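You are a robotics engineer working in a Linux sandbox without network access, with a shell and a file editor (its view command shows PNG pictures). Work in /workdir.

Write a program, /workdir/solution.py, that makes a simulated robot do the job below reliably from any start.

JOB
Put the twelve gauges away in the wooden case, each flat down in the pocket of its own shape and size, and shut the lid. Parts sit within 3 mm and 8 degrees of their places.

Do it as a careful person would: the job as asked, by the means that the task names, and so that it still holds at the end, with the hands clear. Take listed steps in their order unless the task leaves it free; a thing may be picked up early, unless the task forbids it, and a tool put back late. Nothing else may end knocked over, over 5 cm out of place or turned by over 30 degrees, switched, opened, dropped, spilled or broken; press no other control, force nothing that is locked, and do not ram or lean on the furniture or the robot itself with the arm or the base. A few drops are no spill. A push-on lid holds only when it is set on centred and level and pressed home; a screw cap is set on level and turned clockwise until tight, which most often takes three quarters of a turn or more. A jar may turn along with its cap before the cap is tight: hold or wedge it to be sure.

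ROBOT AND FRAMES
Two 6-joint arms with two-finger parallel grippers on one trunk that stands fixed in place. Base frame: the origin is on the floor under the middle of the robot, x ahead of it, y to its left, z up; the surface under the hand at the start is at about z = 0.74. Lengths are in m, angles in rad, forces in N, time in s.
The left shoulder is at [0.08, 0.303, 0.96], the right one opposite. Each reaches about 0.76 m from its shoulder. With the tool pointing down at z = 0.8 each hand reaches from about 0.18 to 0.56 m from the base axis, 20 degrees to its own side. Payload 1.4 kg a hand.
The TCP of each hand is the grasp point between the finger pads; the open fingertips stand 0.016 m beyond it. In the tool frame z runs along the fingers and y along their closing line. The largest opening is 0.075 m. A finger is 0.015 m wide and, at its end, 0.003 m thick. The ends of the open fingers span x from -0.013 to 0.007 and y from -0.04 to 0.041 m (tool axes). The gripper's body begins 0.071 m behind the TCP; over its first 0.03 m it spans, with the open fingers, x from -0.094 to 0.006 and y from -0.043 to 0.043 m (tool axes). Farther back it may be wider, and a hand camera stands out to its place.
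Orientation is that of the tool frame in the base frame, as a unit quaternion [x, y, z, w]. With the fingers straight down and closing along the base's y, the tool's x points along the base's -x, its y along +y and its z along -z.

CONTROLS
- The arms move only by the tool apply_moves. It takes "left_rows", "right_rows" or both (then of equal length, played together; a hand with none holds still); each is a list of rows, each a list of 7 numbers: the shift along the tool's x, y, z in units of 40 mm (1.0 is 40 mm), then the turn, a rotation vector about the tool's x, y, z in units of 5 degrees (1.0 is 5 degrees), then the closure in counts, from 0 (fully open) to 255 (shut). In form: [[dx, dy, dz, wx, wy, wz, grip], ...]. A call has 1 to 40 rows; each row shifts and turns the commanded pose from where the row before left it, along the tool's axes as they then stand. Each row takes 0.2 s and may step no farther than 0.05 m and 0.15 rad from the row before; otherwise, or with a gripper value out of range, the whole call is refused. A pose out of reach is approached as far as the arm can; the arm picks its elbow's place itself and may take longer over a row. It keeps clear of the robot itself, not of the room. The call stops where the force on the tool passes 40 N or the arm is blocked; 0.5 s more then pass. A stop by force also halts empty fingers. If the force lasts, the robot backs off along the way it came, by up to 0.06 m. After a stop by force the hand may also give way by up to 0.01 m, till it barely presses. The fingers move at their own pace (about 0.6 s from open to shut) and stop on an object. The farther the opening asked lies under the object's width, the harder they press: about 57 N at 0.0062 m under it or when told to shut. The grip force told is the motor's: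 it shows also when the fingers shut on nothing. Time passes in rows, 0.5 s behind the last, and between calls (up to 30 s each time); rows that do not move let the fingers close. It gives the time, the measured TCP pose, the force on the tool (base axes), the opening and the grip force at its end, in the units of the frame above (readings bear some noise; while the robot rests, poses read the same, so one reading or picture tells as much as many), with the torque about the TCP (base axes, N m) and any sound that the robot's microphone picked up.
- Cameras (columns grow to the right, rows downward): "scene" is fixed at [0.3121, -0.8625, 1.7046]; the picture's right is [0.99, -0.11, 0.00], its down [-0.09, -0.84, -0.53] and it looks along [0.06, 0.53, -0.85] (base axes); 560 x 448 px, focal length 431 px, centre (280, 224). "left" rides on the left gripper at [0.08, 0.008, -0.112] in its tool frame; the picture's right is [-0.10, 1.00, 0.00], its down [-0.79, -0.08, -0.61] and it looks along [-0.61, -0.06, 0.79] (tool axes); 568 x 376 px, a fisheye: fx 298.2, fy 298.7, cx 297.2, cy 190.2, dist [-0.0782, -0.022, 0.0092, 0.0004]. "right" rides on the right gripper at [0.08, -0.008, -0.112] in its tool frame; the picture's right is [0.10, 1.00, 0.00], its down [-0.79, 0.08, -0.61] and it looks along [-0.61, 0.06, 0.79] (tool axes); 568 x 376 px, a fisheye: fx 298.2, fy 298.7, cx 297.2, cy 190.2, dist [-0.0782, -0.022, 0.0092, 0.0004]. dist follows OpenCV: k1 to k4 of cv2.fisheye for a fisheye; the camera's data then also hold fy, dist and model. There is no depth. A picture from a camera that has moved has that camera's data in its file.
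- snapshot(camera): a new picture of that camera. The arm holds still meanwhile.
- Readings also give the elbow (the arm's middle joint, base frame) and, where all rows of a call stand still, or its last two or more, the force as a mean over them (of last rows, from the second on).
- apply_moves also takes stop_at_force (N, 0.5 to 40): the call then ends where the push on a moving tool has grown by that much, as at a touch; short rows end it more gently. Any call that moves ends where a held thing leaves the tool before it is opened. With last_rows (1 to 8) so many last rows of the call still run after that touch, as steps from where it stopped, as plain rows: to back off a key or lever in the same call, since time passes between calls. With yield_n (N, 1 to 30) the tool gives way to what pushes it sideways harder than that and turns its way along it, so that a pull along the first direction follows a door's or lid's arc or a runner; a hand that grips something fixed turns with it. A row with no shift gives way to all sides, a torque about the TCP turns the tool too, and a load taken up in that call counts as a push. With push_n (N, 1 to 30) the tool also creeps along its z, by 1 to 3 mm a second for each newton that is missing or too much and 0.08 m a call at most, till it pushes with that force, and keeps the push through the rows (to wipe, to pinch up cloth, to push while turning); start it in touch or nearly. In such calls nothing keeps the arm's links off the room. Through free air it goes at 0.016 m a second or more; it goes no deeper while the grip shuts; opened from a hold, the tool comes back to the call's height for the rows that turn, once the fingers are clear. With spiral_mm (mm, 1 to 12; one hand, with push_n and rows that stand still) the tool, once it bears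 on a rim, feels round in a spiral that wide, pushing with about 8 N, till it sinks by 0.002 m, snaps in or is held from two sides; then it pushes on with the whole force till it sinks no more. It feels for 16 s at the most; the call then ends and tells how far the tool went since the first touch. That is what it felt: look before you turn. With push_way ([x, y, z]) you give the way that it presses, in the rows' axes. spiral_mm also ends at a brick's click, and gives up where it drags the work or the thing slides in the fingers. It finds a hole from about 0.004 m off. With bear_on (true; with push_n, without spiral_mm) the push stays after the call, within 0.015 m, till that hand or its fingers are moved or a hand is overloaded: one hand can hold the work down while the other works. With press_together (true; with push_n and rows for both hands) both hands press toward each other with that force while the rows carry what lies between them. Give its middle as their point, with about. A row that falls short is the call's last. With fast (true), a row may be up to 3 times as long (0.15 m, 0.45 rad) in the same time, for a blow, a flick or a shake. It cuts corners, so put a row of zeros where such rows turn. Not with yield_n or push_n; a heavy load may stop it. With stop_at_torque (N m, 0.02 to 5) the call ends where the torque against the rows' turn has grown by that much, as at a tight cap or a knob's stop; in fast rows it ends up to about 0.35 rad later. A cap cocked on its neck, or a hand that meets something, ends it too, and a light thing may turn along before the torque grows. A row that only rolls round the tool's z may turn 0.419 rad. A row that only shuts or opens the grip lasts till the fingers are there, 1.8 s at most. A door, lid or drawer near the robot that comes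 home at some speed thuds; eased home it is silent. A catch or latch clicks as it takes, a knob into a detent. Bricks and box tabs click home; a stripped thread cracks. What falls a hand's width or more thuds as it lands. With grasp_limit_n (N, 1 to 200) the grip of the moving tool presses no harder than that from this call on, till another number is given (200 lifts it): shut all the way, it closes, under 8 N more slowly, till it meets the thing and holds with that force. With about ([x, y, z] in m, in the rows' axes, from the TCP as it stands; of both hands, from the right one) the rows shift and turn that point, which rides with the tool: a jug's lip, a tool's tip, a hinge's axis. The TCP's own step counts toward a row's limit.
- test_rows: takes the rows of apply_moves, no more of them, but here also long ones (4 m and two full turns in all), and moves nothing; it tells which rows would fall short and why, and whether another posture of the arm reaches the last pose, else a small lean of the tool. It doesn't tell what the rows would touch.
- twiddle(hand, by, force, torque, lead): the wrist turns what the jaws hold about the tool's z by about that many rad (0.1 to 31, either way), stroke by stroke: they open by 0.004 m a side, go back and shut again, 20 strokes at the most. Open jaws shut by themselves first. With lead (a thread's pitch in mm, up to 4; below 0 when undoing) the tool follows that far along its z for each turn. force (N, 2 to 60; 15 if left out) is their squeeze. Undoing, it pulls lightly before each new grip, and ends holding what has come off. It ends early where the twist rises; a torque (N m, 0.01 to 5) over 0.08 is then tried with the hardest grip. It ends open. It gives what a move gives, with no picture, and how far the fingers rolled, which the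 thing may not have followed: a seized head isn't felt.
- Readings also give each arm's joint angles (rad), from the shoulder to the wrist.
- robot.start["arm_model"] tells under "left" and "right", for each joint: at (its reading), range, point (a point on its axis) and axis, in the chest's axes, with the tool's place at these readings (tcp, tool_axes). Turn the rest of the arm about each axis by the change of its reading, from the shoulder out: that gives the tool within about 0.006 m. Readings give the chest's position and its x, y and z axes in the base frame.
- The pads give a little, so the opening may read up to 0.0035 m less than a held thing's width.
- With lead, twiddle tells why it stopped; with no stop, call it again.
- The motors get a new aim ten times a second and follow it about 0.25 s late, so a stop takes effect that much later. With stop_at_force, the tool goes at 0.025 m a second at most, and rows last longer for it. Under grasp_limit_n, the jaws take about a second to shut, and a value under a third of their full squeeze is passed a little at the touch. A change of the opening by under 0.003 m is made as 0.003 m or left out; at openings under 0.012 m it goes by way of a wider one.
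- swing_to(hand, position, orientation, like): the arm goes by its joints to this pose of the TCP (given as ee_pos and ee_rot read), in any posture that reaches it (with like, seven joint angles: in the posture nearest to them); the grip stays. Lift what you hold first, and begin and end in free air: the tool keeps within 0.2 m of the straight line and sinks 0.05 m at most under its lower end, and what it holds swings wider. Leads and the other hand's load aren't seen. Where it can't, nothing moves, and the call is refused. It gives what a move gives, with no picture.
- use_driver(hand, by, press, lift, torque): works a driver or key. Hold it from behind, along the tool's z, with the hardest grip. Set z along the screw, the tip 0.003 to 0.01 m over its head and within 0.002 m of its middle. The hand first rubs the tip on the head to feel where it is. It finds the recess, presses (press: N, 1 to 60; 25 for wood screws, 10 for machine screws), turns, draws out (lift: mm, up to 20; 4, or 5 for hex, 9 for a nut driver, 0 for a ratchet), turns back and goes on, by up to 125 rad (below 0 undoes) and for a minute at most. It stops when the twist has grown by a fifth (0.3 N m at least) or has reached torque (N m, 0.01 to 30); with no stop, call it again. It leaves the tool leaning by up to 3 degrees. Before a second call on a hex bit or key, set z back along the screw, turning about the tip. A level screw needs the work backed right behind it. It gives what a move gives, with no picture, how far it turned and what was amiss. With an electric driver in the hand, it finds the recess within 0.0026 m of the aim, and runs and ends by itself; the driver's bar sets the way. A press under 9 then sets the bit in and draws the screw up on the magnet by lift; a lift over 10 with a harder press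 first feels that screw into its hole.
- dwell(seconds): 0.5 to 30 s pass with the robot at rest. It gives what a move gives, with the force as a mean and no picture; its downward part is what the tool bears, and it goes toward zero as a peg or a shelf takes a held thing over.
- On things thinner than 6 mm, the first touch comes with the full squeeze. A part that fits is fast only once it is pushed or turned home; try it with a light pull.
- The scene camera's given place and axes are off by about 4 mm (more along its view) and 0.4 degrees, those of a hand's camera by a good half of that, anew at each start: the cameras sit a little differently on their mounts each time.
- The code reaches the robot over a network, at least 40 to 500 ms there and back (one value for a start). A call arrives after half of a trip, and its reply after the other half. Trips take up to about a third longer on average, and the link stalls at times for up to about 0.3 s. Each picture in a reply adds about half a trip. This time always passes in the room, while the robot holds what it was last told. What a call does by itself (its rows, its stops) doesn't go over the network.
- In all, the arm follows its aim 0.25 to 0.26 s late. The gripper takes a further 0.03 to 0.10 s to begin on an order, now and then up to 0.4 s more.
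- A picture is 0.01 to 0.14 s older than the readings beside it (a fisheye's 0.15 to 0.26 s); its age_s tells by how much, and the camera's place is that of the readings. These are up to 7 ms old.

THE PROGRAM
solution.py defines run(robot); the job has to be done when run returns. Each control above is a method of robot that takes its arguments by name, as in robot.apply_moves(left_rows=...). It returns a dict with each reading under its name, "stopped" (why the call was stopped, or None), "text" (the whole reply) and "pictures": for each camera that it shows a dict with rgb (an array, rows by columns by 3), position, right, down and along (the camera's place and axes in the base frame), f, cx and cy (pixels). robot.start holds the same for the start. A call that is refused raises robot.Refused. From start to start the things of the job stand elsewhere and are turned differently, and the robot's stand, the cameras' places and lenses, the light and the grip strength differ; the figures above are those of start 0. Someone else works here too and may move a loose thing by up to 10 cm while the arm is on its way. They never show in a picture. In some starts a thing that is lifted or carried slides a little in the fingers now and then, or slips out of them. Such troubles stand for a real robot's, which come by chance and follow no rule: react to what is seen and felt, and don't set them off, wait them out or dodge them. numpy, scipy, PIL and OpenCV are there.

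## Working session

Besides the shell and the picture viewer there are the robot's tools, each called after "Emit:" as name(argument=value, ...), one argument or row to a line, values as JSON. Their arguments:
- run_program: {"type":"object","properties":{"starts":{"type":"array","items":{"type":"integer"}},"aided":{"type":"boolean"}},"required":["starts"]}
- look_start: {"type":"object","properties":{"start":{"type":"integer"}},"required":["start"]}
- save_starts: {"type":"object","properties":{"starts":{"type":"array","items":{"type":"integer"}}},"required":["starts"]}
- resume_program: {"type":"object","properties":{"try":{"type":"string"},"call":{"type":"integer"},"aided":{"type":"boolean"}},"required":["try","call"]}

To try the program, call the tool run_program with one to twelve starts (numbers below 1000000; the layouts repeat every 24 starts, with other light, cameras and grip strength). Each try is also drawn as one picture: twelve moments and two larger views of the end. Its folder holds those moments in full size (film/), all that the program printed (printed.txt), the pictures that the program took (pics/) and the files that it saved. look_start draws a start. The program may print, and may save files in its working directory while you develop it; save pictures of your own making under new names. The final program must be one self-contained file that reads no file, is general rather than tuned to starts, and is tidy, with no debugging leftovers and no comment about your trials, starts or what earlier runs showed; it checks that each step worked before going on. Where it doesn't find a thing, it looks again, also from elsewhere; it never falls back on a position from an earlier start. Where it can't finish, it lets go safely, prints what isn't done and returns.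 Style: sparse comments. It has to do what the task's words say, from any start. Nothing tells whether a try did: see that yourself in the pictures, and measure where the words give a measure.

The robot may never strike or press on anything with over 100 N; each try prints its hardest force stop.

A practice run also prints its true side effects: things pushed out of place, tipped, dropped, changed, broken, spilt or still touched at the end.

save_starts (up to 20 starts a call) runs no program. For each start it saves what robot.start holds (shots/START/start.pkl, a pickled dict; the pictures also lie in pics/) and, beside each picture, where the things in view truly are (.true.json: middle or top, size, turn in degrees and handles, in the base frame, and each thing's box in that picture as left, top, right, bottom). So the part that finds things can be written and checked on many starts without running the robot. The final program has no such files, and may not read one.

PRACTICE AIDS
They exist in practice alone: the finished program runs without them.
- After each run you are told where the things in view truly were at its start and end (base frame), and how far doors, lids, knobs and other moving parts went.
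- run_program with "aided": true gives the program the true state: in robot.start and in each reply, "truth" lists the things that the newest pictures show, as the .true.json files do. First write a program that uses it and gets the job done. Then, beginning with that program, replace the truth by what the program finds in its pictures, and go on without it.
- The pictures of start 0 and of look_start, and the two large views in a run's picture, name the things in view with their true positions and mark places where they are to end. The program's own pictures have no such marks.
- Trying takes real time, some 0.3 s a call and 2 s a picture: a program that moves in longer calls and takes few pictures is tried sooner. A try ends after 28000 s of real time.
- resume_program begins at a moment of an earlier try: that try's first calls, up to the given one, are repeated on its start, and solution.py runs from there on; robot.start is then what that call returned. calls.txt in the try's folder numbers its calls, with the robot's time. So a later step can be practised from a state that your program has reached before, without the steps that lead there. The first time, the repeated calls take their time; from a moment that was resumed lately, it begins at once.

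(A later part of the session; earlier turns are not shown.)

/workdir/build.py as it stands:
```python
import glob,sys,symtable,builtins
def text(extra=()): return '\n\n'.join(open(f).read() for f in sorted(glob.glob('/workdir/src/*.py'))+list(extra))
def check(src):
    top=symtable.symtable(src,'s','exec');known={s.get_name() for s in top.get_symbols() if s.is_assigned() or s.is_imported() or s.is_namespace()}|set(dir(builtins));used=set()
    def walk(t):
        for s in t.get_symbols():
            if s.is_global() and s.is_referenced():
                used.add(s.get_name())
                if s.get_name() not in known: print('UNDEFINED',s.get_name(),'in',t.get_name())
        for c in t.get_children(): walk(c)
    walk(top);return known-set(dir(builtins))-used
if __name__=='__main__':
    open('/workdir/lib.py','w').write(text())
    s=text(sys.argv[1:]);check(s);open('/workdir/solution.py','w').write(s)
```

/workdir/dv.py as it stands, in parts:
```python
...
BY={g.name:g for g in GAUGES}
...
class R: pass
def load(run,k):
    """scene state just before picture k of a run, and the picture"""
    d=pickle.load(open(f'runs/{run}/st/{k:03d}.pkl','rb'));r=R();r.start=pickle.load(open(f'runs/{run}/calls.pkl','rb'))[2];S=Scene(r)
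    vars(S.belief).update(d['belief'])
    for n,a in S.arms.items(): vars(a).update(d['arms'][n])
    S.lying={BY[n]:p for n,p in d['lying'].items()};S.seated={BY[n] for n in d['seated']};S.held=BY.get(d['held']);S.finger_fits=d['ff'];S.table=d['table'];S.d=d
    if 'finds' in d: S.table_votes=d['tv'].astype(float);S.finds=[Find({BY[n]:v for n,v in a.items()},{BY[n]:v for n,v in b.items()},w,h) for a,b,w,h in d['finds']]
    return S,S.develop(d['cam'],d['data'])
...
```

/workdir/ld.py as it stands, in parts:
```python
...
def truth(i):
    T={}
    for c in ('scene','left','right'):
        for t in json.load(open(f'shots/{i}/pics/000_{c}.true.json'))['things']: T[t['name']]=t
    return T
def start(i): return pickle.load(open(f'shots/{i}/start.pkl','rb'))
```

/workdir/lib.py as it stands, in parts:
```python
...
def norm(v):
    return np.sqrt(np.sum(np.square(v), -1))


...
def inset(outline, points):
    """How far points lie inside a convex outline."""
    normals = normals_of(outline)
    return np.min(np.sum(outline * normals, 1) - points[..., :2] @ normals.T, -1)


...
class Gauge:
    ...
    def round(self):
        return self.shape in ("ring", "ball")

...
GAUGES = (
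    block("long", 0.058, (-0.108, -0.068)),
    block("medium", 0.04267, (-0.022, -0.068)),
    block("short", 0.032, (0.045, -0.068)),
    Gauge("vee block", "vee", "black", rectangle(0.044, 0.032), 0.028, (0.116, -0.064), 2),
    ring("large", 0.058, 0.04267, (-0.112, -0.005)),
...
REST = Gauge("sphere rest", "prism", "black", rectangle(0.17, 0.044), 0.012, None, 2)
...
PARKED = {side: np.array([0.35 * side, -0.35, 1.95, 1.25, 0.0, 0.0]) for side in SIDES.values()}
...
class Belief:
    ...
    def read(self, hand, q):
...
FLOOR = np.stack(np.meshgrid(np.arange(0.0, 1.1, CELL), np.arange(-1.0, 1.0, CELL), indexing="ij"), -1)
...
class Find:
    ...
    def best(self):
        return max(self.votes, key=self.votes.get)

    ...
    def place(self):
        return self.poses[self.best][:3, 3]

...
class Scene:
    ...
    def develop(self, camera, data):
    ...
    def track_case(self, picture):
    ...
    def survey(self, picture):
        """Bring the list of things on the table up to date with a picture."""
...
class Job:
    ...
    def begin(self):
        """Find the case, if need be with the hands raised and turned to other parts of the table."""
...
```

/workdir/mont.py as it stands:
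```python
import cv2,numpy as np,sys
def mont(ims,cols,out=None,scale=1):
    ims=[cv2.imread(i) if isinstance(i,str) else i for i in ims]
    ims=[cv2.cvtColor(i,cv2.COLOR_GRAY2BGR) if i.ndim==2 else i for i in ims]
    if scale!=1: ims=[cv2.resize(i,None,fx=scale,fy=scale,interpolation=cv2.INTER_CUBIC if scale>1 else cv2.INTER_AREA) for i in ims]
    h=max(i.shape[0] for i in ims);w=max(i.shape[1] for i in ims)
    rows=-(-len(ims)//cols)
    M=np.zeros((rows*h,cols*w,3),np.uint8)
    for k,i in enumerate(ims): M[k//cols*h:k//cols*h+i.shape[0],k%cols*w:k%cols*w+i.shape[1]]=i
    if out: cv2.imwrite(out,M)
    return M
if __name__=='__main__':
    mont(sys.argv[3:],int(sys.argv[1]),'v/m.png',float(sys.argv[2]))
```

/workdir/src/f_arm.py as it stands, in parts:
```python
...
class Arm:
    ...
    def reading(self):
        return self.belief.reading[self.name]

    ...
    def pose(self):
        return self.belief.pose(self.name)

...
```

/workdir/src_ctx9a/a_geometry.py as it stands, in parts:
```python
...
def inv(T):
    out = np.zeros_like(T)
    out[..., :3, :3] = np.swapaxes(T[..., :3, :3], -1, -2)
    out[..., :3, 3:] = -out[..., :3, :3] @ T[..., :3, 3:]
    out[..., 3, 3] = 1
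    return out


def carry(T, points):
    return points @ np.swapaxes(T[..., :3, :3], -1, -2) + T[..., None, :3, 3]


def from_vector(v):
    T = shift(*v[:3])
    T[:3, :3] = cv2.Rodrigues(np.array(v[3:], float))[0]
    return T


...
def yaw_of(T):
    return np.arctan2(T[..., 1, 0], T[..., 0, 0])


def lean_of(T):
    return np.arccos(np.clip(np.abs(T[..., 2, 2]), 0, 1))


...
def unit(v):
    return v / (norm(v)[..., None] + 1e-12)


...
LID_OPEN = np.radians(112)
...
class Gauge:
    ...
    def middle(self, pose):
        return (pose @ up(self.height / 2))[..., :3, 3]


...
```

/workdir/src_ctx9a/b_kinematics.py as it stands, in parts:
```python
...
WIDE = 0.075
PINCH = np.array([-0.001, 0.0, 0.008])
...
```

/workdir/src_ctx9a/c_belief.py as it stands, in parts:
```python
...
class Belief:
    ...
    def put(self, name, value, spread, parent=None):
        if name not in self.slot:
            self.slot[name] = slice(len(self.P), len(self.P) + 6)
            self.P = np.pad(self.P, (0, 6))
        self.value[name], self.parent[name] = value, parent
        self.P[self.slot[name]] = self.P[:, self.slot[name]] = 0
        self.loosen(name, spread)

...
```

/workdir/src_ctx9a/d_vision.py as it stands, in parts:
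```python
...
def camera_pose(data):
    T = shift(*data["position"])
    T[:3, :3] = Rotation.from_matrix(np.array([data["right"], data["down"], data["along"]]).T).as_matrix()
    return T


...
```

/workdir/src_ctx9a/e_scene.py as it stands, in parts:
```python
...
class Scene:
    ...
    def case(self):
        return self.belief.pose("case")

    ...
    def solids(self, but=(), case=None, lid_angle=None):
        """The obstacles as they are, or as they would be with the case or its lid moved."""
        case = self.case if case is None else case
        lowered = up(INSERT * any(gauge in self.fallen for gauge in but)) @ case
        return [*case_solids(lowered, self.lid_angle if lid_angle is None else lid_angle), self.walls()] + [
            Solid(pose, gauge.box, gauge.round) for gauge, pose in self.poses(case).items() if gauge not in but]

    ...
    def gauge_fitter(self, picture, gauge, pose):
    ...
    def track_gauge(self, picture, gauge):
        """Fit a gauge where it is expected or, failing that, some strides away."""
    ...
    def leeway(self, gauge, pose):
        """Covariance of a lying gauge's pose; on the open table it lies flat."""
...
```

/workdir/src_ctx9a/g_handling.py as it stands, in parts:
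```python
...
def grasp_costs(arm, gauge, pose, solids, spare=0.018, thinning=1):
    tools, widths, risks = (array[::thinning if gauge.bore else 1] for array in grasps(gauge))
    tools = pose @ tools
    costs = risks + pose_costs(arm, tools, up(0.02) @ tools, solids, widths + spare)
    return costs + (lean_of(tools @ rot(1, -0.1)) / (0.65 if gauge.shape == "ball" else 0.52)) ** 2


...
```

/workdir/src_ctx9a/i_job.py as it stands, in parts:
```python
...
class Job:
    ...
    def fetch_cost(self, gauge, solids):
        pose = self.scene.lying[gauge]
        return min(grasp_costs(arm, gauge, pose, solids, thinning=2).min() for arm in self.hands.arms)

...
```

View /workdir/v/m.png

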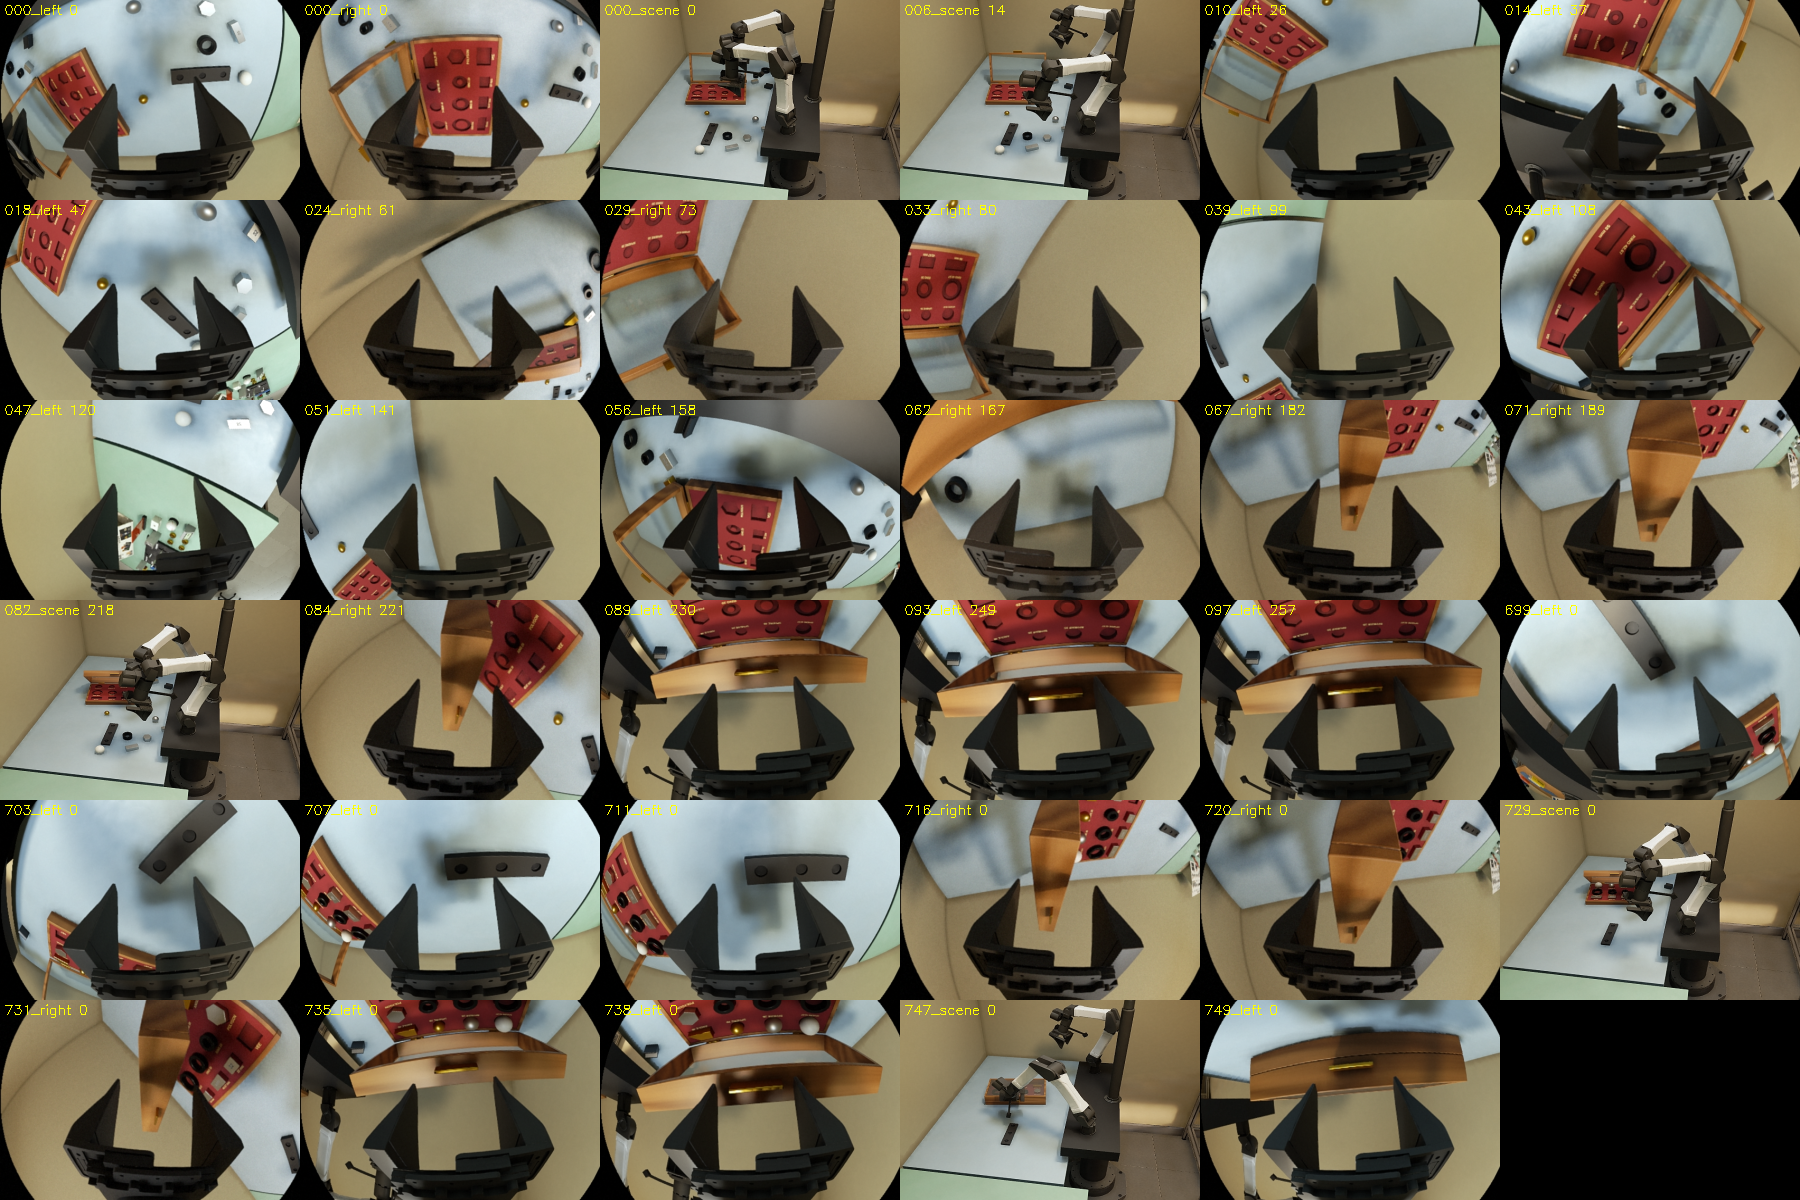

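```bash
cd /workdir && python3 build.py >/dev/null; cat runs/020_start110/pics/010_left.json; cat > rp.py <<'EOF'
"""rp.py run gauge last: replay the pictures of a clean run through look + survey"""
from dv import *
import lib,ld,json
lib.log=lambda *a:0
def pics(run):
    for f in sorted(glob.glob(f'runs/{run}/pics/*.png')):
        k,cam=os.path.basename(f)[:-4].split('_')
        if int(k): yield int(k),cam,f
def data(f):
    d=json.load(open(f[:-4]+'.json'));d['rgb']=cv2.imread(f)[...,::-1].copy();return d
def job(run):
    r=R();r.start=ld.start(int(run.split('start')[1]));r.Refused=KeyError
    def no(**k): raise KeyError
    r.swing_to=no;J=Job(r);J.begin();return J
def see(S,cam,f):
    for n,a in S.arms.items():
        if n!=cam: S.belief.read(n,PARKED[a.side])
    p=S.develop(cam,data(f));S.track_case(p);return p
I=lambda v:np.round(np.array(v)*1e3).astype(int).tolist()
if __name__=='__main__':
    run,g,last=sys.argv[1],BY[sys.argv[2]],int(sys.argv[3]);J=job(run);S=J.scene;T=np.array(ld.truth(int(run.split('start')[1]))[g.name]['centre'])
    ij=np.unravel_index(norm(FLOOR-T[:2]).argmin(),FLOOR.shape[:2])
    def show(k,cam):
        print(k,cam,'cov %.2f inset %d'%(S.covered[ij],1e3*inset(S.table,T)),'lying',g in S.lying and I(S.lying[g][:2,3]),g in S.certain,'missing',[x.name for x in GAUGES if x not in S.certain][:4],[(f.best.name[:9],I(f.place[:2]),round(f.weight,2)) for f in S.finds if f.best in (g,REST) or norm(f.place-T)<0.04])
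    show(0,'')
    for k,cam,f in pics(run):
        if k>last: break
        S.survey(see(S,cam,f));show(k,cam)
EOF
python3 rp.py 020_start110 'vee block' 64 | sed 's/np.float[0-9]*//g'; python3 rp.py 020_start119 'medium gauge block' 64 | sed 's/np.float[0-9]*//g'
```

```text
{"position": [0.3395, 0.2223, 1.1058], "right": [0.3779, 0.9256, 0.0235], "down": [0.3818, -0.1788, 0.9067], "along": [0.8435, -0.3337, -0.421], "f": 298.2, "cx": 297.2, "cy": 190.2, "fy": 298.7, "dist": [-0.0782, -0.022, 0.0092, 0.0004], "model": "fisheye", "age_s": 0.183}0  cov 0.50 inset 27 lying [208, -251] False missing ['short gauge block', 'vee block', 'large ring gauge', 'angle gauge'] [('sphere re', [434, 267], (0.9)), ('vee block', [208, -251], (0.31))]
6 scene cov 0.50 inset 31 lying [208, -251] True missing ['short gauge block', 'large ring gauge', 'angle gauge'] [('sphere re', [433, 265], (1.15)), ('vee block', [208, -251], (0.38))]
10 left cov 0.50 inset 31 lying [208, -249] True missing ['short gauge block', 'large ring gauge', 'angle gauge'] [('sphere re', [435, 267], (1.15)), ('vee block', [208, -249], (0.38))]
14 left cov 0.50 inset 68 lying [210, -249] True missing ['short gauge block', 'angle gauge'] [('sphere re', [437, 266], (1.15)), ('vee block', [210, -249], (0.38))]
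18 left cov 0.50 inset 68 lying [210, -249] True missing ['angle gauge'] [('sphere re', [438, 267], (1.67)), ('vee block', [210, -249], (0.38))]
24 right cov 0.50 inset 68 lying [207, -248] True missing ['angle gauge'] [('sphere re', [437, 266], (1.67)), ('vee block', [207, -248], (0.38))]
29 right cov 0.50 inset 68 lying [207, -249] True missing ['angle gauge'] [('sphere re', [437, 266], (1.67)), ('vee block', [207, -249], (0.38))]
33 right cov 0.50 inset 68 lying [206, -249] True missing ['angle gauge'] [('sphere re', [436, 265], (1.67)), ('vee block', [206, -249], (0.38))]
39 left cov 0.50 inset 68 lying [206, -249] True missing ['angle gauge'] [('sphere re', [436, 265], (1.67)), ('vee block', [206, -249], (0.38))]
43 left cov 0.50 inset 68 lying [205, -250] True missing ['angle gauge'] [('sphere re', [436, 264], (1.67)), ('vee block', [205, -250], (0.38))]
47 left cov 0.50 inset 68 lying [205, -250] True missing ['angle gauge'] [('sphere re', [436, 264], (1.67)), ('vee block', [205, -250], (0.38))]
51 left cov 0.50 inset 68 lying [205, -250] True missing ['angle gauge'] [('sphere re', [436, 264], (1.67)), ('vee block', [205, -250], (0.38))]
56 left cov 1.00 inset 68 lying [205, -250] True missing ['angle gauge'] [('sphere re', [436, 264], (1.67)), ('vee block', [205, -250], (0.38))]
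62 right cov 1.00 inset 75 lying [205, -250] True missing ['angle gauge'] [('sphere re', [436, 264], (1.67)), ('vee block', [205, -250], (0.38))]
0  cov 0.37 inset 241 lying [744, -159] False missing ['medium gauge block', 'small master sphere'] [('sphere re', [544, 215], (0.22)), ('medium ga', [744, -159], (0.21))]
6 scene cov 0.37 inset 243 lying [745, -160] True missing [] [('sphere re', [545, 215], (0.22)), ('medium ga', [745, -160], (0.41))]
10 right cov 0.37 inset 247 lying [745, -160] True missing [] [('sphere re', [545, 215], (0.22)), ('medium ga', [745, -160], (0.41))]
14 right cov 0.37 inset 250 lying [745, -160] True missing [] [('sphere re', [545, 215], (0.22)), ('medium ga', [745, -160], (0.41))]
19 right cov 0.37 inset 267 lying [745, -160] True missing [] [('sphere re', [545, 215], (0.22)), ('medium ga', [745, -160], (0.41))]
24 right cov 0.37 inset 257 lying [745, -160] True missing [] [('sphere re', [545, 215], (0.22)), ('medium ga', [745, -160], (0.41))]
29 right cov 0.37 inset 249 lying [745, -160] True missing [] [('sphere re', [545, 215], (0.22)), ('medium ga', [745, -160], (0.41))]
34 scene cov 0.37 inset 249 lying [745, -160] True missing [] [('sphere re', [545, 215], (0.22)), ('medium ga', [745, -160], (0.61))]
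37 right cov 0.37 inset 250 lying [745, -160] True missing [] [('sphere re', [545, 215], (0.22)), ('medium ga', [745, -160], (0.61))]
46 left cov 0.37 inset 250 lying [745, -160] True missing [] [('sphere re', [545, 215], (0.22)), ('medium ga', [745, -160], (0.61))]
52 left cov 0.37 inset 250 lying [739, -161] True missing [] [('sphere re', [538, 213], (0.22)), ('medium ga', [739, -161], (0.61))]
56 left cov 0.37 inset 250 lying [739, -161] True missing [] [('sphere re', [538, 213], (0.22)), ('medium ga', [739, -161], (0.61))]
61 left cov 0.37 inset 250 lying [739, -161] True missing [] [('medium ga', [739, -161], (0.61))]
```

```bash
cd /workdir && cat > t63.py <<'EOF'
from rp import *
run,g,last=sys.argv[1],BY[sys.argv[2]],int(sys.argv[3]);J=job(run);S=J.scene;T=np.array(ld.truth(int(run.split('start')[1]))[g.name]['centre'])
for k,cam,f in pics(run):
    if k<=last: S.survey(see(S,cam,f))
    if cam!='scene':
        d=json.load(open(f[:-4]+'.json'));P=camera_pose(d)@inv(S.mounts[cam])
        if norm(P[:3,3]-T)<0.12: print('near',k,cam,I(P[:3,3]),P[:3,2].round(2))
for n,a in S.arms.items(): print(n,'err',I(a.usual_error))
print('lying',I(S.lying[g][:3,3]),np.degrees(yaw_of(S.lying[g])))
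for name,sol in (('open',S.solids([g],lid_angle=LID_OPEN)),('shut',S.solids([g],lid_angle=0.)),('45',S.solids([g],lid_angle=0.8)),('nocase',S.solids(GAUGES)[3:]),('none',[])):
    print(name,[round(float(grasp_costs(a,g,S.lying[g],sol).min()),1) for a in J.hands.arms])
S.robot=None
for a in S.arms.values(): a.robot=None
pickle.dump(dict(belief=vars(S.belief),lying={x.name:p for x,p in S.lying.items()},table=S.table),open(f'v/{run}.pkl','wb'))
EOF
python3 t63.py 020_start110 'vee block' 64 & python3 t63.py 020_start119 'medium gauge block' 60 > v/o2; wait; cat v/o2;  python3 t63.py 020_start111 'medium master sphere' 50
```

```text
near 248 right [294, -294, 806] [ 0.2 -0.2 -0.9]
near 251 right [291, -292, 764] [ 0.2 -0.2 -0.9]
near 404 right [200, -246, 813] [-0.  0. -1.]
near 410 right [207, -243, 850] [-0.2 -0.1 -1. ]
near 414 right [203, -247, 815] [-0.  0. -1.]
near 600 right [200, -250, 815] [-0.  0. -1.]
near 608 right [203, -249, 809] [-0.  0. -1.]
near 613 right [209, -249, 849] [-0.3  0.  -1. ]
near 616 right [202, -247, 812] [-0.  0. -1.]
near 624 right [202, -247, 813] [-0.  0. -1.]
near 635 right [200, -248, 814] [-0.  0. -1.]
near 645 right [202, -245, 814] [-0.  0. -1.]
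near 654 right [200, -248, 813] [ 0. -0. -1.]
near 677 right [201, -247, 814] [ 0.1  0.  -1. ]
left err [-13, -3, 3, -26, -7, 15]
right err [1, -1, 3, -2, 29, 6]
lying [205, -250, 740] 163.39720005923377
open [inf, 1.6]
shut [inf, 0.3]
45 [inf, 0.4]
nocase [inf, 0.2]
none [inf, 0.2]
left err [16, 30, -36, 63, 14, -5]
right err [-28, -45, 43, -83, -2, -44]
lying [739, -161, 740] 4.823167806861399
open [inf, inf]
shut [inf, 6.6]
45 [inf, inf]
nocase [inf, 4.2]
none [inf, 4.2]
near 211 left [708, 178, 802] [ 0.7 -0.2 -0.7]
near 215 left [666, 212, 804] [ 0.6 -0.3 -0.7]
near 221 left [717, 176, 800] [ 0.7 -0.2 -0.7]
near 225 left [732, 183, 750] [ 0.7 -0.2 -0.7]
near 229 left [735, 183, 749] [ 0.7 -0.2 -0.7]
near 233 left [742, 182, 749] [ 0.7 -0.2 -0.6]
near 236 left [750, 180, 754] [ 0.8 -0.2 -0.6]
near 555 left [707, 186, 797] [ 0.7 -0.1 -0.7]
near 558 left [723, 179, 756] [ 0.7 -0.1 -0.7]
near 561 left [728, 177, 754] [ 0.7 -0.1 -0.7]
near 567 left [646, 146, 783] [ 0.6  0.3 -0.8]
left err [-24, -24, 33, -60, -8, 20]
right err [-14, 4, -5, 14, 7, -16]
lying [743, 163, 740] -0.8364264348620406
open [5.3, inf]
shut [5.3, inf]
45 [5.3, inf]
nocase [5.3, inf]
none [3.4, inf]
```

```bash
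cd /workdir && cat > pk.py <<'EOF'
"""pk.py run k... : pictures of a clean run by number"""
import sys,glob,cv2,os
from mont import mont
ims=[]
for a in sys.argv[1:]:
    if '_' in a: run=a;continue
    f=glob.glob(f'runs/{run}/pics/{int(a):03d}_*.png')[0];im=cv2.imread(f);im=cv2.resize(im,(568,376));cv2.putText(im,run+' '+os.path.basename(f),(4,14),0,.45,(0,255,255));ims.append(im)
mont(ims,min(3,len(ims)),'v/m.png')
EOF
python3 pk.py 020_start110 404 410 414 020_start111 211 221 225 229 233 236
```

```text
(no output)
```

View /workdir/v/m.png

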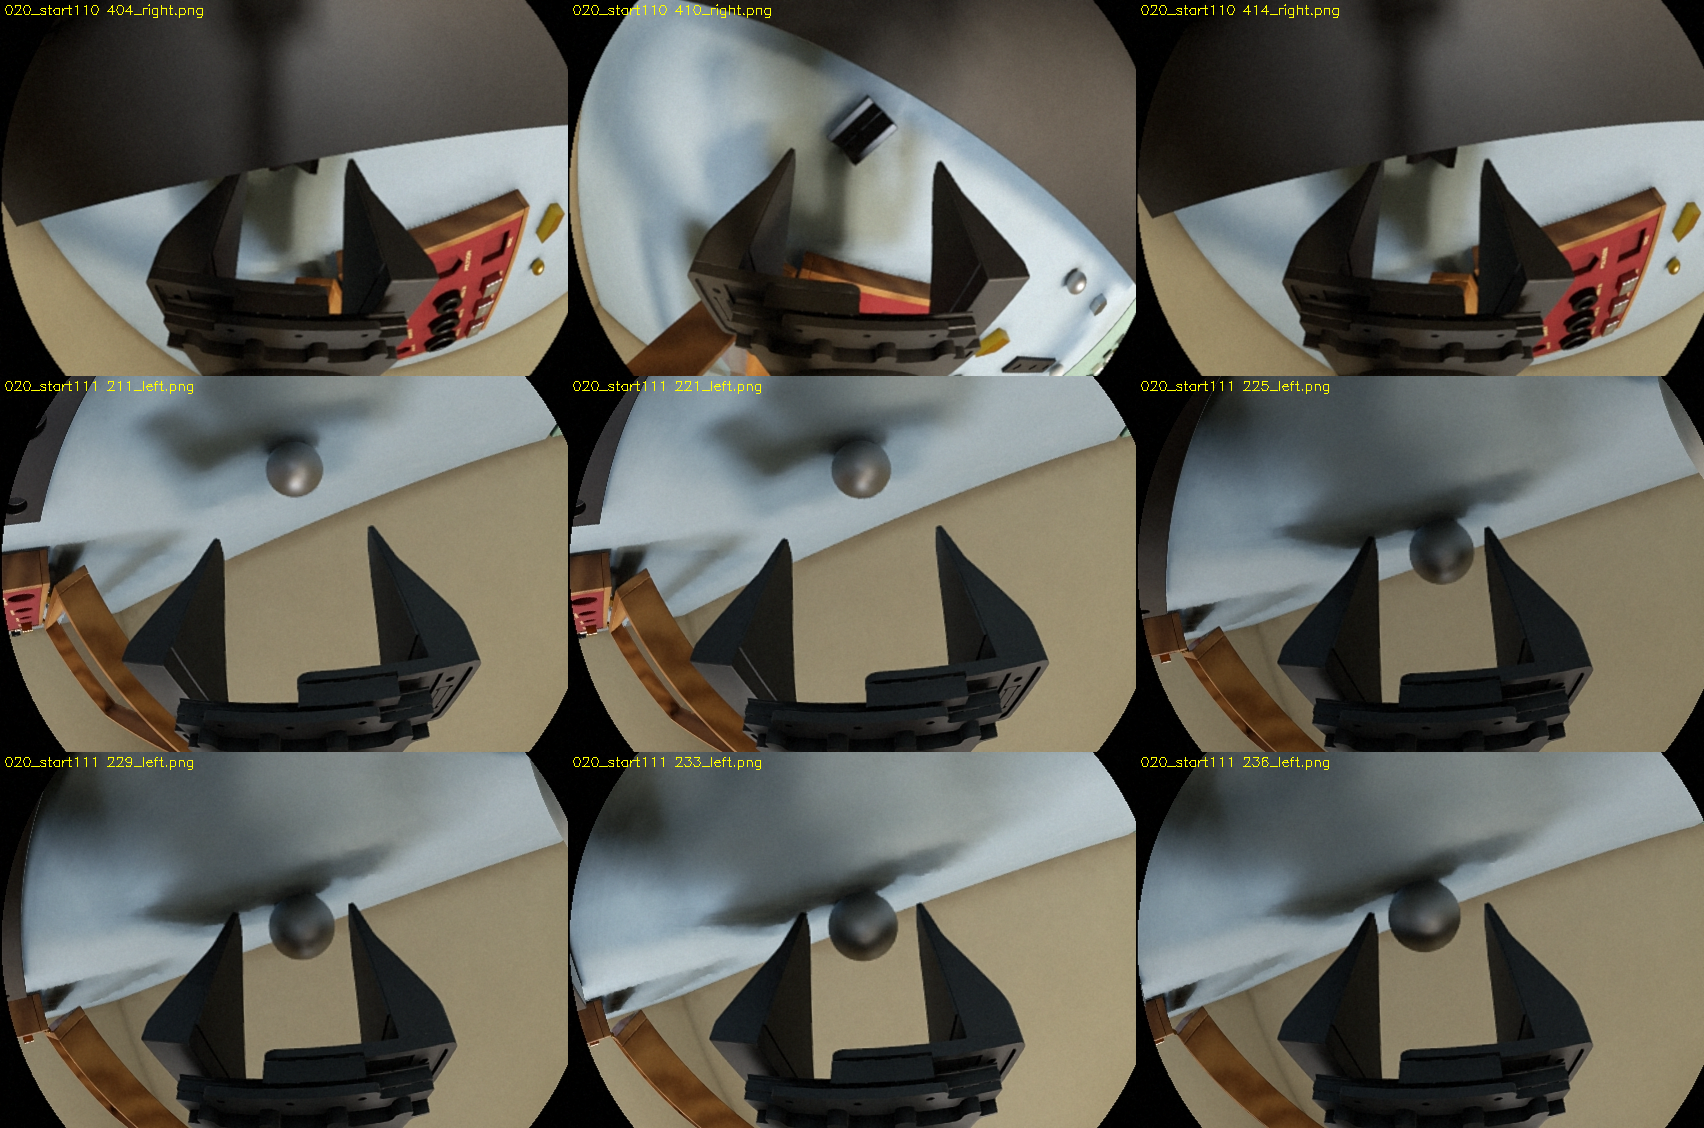

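```bash
cd /workdir && cat > t64.py <<'EOF'
from rp import *
run,g=sys.argv[1],BY[sys.argv[2]];ks=list(map(int,sys.argv[3:]));J=job(run);S=J.scene
def circle(p,P):
    T=inv(p.pose)@P;best=None
    s=unit(inv(T)[:3,3]-[0,0,g.radius])
    for d in np.arange(-.03,.031,.005):
        f=S.gauge_fitter(p,g,P)(np.diag([.03]*3+[0]*3)**2,(8,5,3,2,1.5),np.r_[d*s,0,0,0])
        if best is None or f.score>best.score: best=f
    return g.middle(P@from_vector(best.deviation)),best.share
prev=-9
for k,cam,f in pics(run):
    if k>max(ks): break
    if k<215 and k%3==0 or k<60: S.survey(see(S,cam,f)) if k<60 else see(S,cam,f)
    if k in ks:
        S.arms[cam].opening=WIDE if k-prev>5 else 0.055
        p=see(S,cam,f);a=S.arms[cam]
        if k-prev>5:
            S.survey(p);found=S.lying[g];S.belief.put('gauge',found,S.leeway(g,found) if 'eye' not in S.leeway.__code__.co_varnames else S.leeway(g,found,p.pose[:3,3]));print('found',I(found[:3,3]))
        rel=lambda x:I(carry(inv(a.pose),x[None])[0]-PINCH)
        b=rel(g.middle(S.belief.pose('gauge')));c,sh=circle(p,S.belief.pose('gauge'));c=rel(c)
        ok=S.track_gauge(p,g)
        print(k,'tool',I(a.pose[:3,3]),'lean %.0f'%np.degrees(lean_of(a.pose)),'elbow %.2f'%a.reading[2],'before',b,'after',ok,rel(g.middle(S.belief.pose('gauge'))),'free fit',c,'%.2f'%sh,'world',I(g.middle(S.belief.pose('gauge'))));prev=k
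EOF
python3 t64.py 020_start111 'medium master sphere' 211 221 225 229 233 236 555 558 561
```

```text
found [732, 167, 740]
211 tool [711, 165, 812] lean 49 elbow 0.81 before [30, 3, 41] after True [24, 3, 50] free fit [22, 3, 56] 1.00 world [742, 163, 758]
found [738, 165, 740]
221 tool [719, 161, 809] lean 48 elbow 0.64 before [31, 3, 37] after True [27, 2, 42] free fit [25, 2, 48] 1.00 world [743, 163, 758]
225 tool [738, 168, 762] lean 50 elbow 0.33 before [-3, -1, -2] after True [-9, 6, 11] free fit [-10, 6, 13] 0.91 world [759, 163, 758]
229 tool [740, 168, 762] lean 51 elbow 0.45 before [-8, 4, 10] after True [-8, 4, 11] free fit [-8, 4, 12] 0.94 world [760, 162, 758]
233 tool [747, 167, 762] lean 54 elbow 0.47 before [-4, 1, 6] after True [-3, 1, 5] free fit [-3, 0, 5] 0.97 world [760, 162, 758]
236 tool [755, 165, 767] lean 55 elbow 0.41 before [5, -2, 2] after True [5, -2, 3] free fit [5, -2, 3] 0.97 world [760, 162, 758]
found [740, 161, 740]
555 tool [709, 172, 808] lean 50 elbow 0.91 before [20, 1, 49] after True [19, 1, 51] free fit [18, 0, 54] 0.97 world [743, 161, 758]
558 tool [727, 165, 767] lean 50 elbow 0.66 before [-2, -2, 10] after True [-4, -2, 13] free fit [-6, -2, 17] 0.97 world [746, 160, 758]
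561 tool [732, 162, 766] lean 51 elbow 0.59 before [-2, 0, 8] after True [-3, 0, 10] free fit [-5, -1, 14] 0.94 world [747, 160, 758]
```

View /workdir/runs/020_start119/film.png

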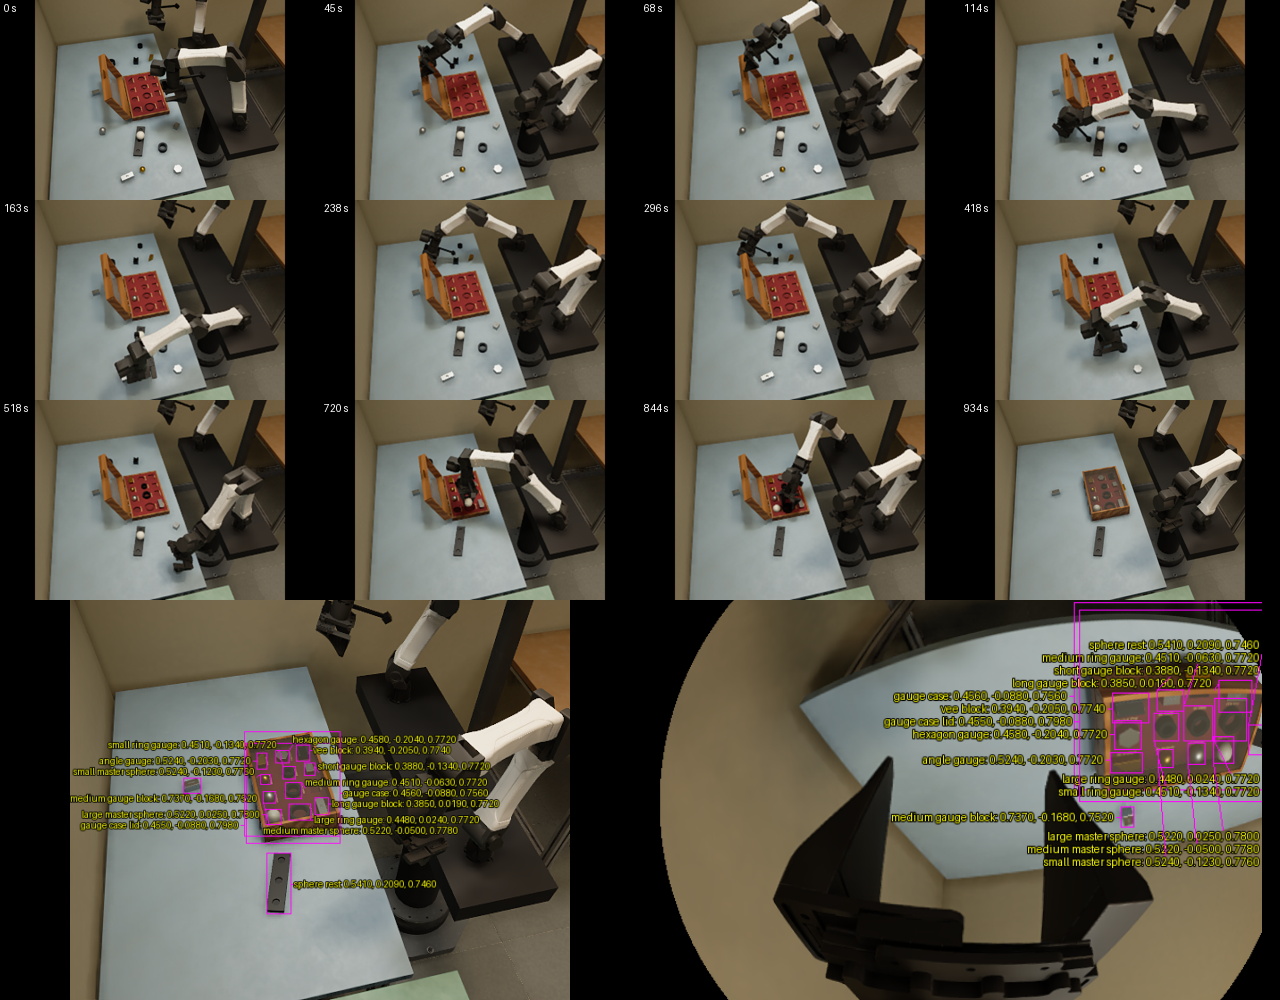

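```bash
cd /workdir && sed -n 1,40p runs/020_start119/calls.txt | tr '\n' ';'; tail -32 runs/020_start119/calls.txt | tr '\n' ';'; python3 pk.py 020_start119 14 19 24 29 34 37; cat > t65.py <<'EOF'
from rp import *
run,g,last=sys.argv[1],BY[sys.argv[2]],int(sys.argv[3]);J=job(run);S=J.scene
for k,cam,f in pics(run):
    if k>last: break
    p=see(S,cam,f)
    if k<15: S.survey(p)
    if k<60 or k%10==0: print(k,cam,I(S.lying[g][:2,3]),'%.0f'%np.degrees(yaw_of(S.lying[g])),I(S.case[:2,3]),I(S.arms['right'].usual_error),[round(float(J.fetch_cost(g,sol)),1) for sol in (S.solids(GAUGES,lid_angle=0.),S.solids(GAUGES)[3:],[])])
EOF
python3 t65.py 020_start119 'medium gauge block' 460
```

```text
1 0.9 s swing_to;2 1.7 s swing_to;3 9.3 s apply_moves;4 11.6 s apply_moves;5 11.7 s snapshot;6 26.2 s apply_moves;7 27.3 s dwell;8 27.4 s snapshot;9 33.1 s apply_moves;10 34.2 s dwell;11 34.3 s snapshot;12 38.3 s apply_moves;13 39.4 s dwell;14 40.6 s dwell;15 40.8 s snapshot;16 45.4 s apply_moves;17 46.5 s dwell;18 47.6 s dwell;19 47.7 s snapshot;20 53.0 s apply_moves;21 54.1 s dwell;22 55.3 s dwell;23 55.4 s snapshot;24 56.8 s swing_to;25 57.9 s apply_moves;26 61.8 s apply_moves;27 61.9 s snapshot;28 65.3 s dwell;29 66.5 s dwell;30 66.6 s snapshot;31 68.0 s swing_to;32 81.2 s apply_moves;33 86.9 s apply_moves;34 88.0 s dwell;35 89.1 s dwell;36 89.2 s snapshot;37 90.5 s swing_to;38 92.9 s apply_moves;39 96.1 s apply_moves;40 97.2 s dwell;415 860.8 s apply_moves;416 863.0 s apply_moves;417 864.1 s dwell;418 864.2 s snapshot;419 873.1 s apply_moves;420 874.2 s dwell;421 875.3 s dwell;422 875.5 s snapshot;423 882.4 s apply_moves;424 883.5 s dwell;425 883.6 s snapshot;426 888.1 s apply_moves;427 889.2 s dwell;428 889.3 s snapshot;429 893.7 s apply_moves;430 894.8 s dwell;431 895.9 s dwell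;432 896.1 s snapshot;433 897.9 s apply_moves;434 906.5 s apply_moves;435 910.7 s apply_moves;436 917.9 s apply_moves;437 919.0 s dwell;438 920.1 s dwell;439 922.7 s apply_moves;440 923.6 s swing_to;441 924.8 s apply_moves;442 927.2 s apply_moves;443 927.3 s snapshot;444 929.0 s dwell;445 929.1 s snapshot;446 934.0 s apply_moves;6 scene [745, -160] 10 [461, -86] [-13, -36, 34, -82, -4, -26] [6.2, 4.8, 4.8]
10 right [745, -160] 10 [461, -86] [-13, -37, 34, -82, -4, -26] [6.2, 4.8, 4.8]
14 right [745, -160] 10 [461, -86] [-13, -37, 34, -82, -4, -26] [6.2, 4.8, 4.8]
19 right [745, -160] 10 [461, -86] [-13, -37, 34, -82, -4, -26] [6.2, 4.8, 4.8]
24 right [745, -160] 10 [461, -86] [-13, -37, 34, -82, -4, -26] [6.2, 4.8, 4.8]
29 right [745, -160] 10 [461, -86] [-13, -37, 34, -82, -4, -26] [6.2, 4.8, 4.8]
34 scene [745, -161] 10 [460, -86] [-14, -38, 35, -82, -4, -26] [6.2, 4.8, 4.8]
37 right [745, -161] 10 [460, -86] [-14, -38, 35, -82, -4, -26] [6.2, 4.8, 4.8]
46 left [745, -161] 10 [460, -86] [-14, -38, 35, -82, -4, -26] [6.2, 4.8, 4.8]
52 left [739, -162] 11 [455, -88] [-28, -45, 43, -83, -2, -44] [5.5, 4.1, 4.1]
56 left [739, -162] 11 [455, -88] [-28, -45, 43, -83, -2, -44] [5.5, 4.1, 4.1]
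80 left [736, -156] 11 [452, -82] [-15, -61, 63, -83, -3, -31] [5.5, 4.1, 4.1]
90 left [736, -156] 11 [452, -82] [-15, -62, 63, -83, -3, -31] [5.5, 4.1, 4.1]
160 right [736, -156] 11 [452, -82] [-15, -63, 64, -83, -3, -31] [5.5, 4.1, 4.1]
180 right [736, -156] 11 [452, -82] [-15, -63, 64, -83, -3, -31] [5.5, 4.1, 4.1]
190 right [745, -147] 11 [460, -76] [20, -40, 65, -105, -7, -6] [inf, 6.0, 6.0]
200 right [746, -145] 11 [461, -75] [24, -41, 65, -107, -5, -3] [inf, 6.1, 6.1]
220 left [745, -145] 11 [460, -75] [24, -42, 68, -108, -5, -3] [inf, 6.0, 6.0]
270 right [748, -140] 12 [462, -73] [34, -33, 54, -106, -5, -4] [inf, 6.4, 6.4]
310 left [748, -139] 12 [462, -72] [35, -33, 55, -107, -5, -3] [inf, 6.4, 6.4]
340 right [749, -139] 12 [462, -72] [37, -29, 49, -105, -1, -2] [inf, 6.6, 6.6]
450 right [748, -138] 12 [462, -72] [38, -29, 49, -105, -1, -3] [inf, 6.5, 6.5]
460 right [748, -138] 12 [462, -72] [38, -29, 49, -105, -1, -3] [inf, 6.5, 6.5]
```

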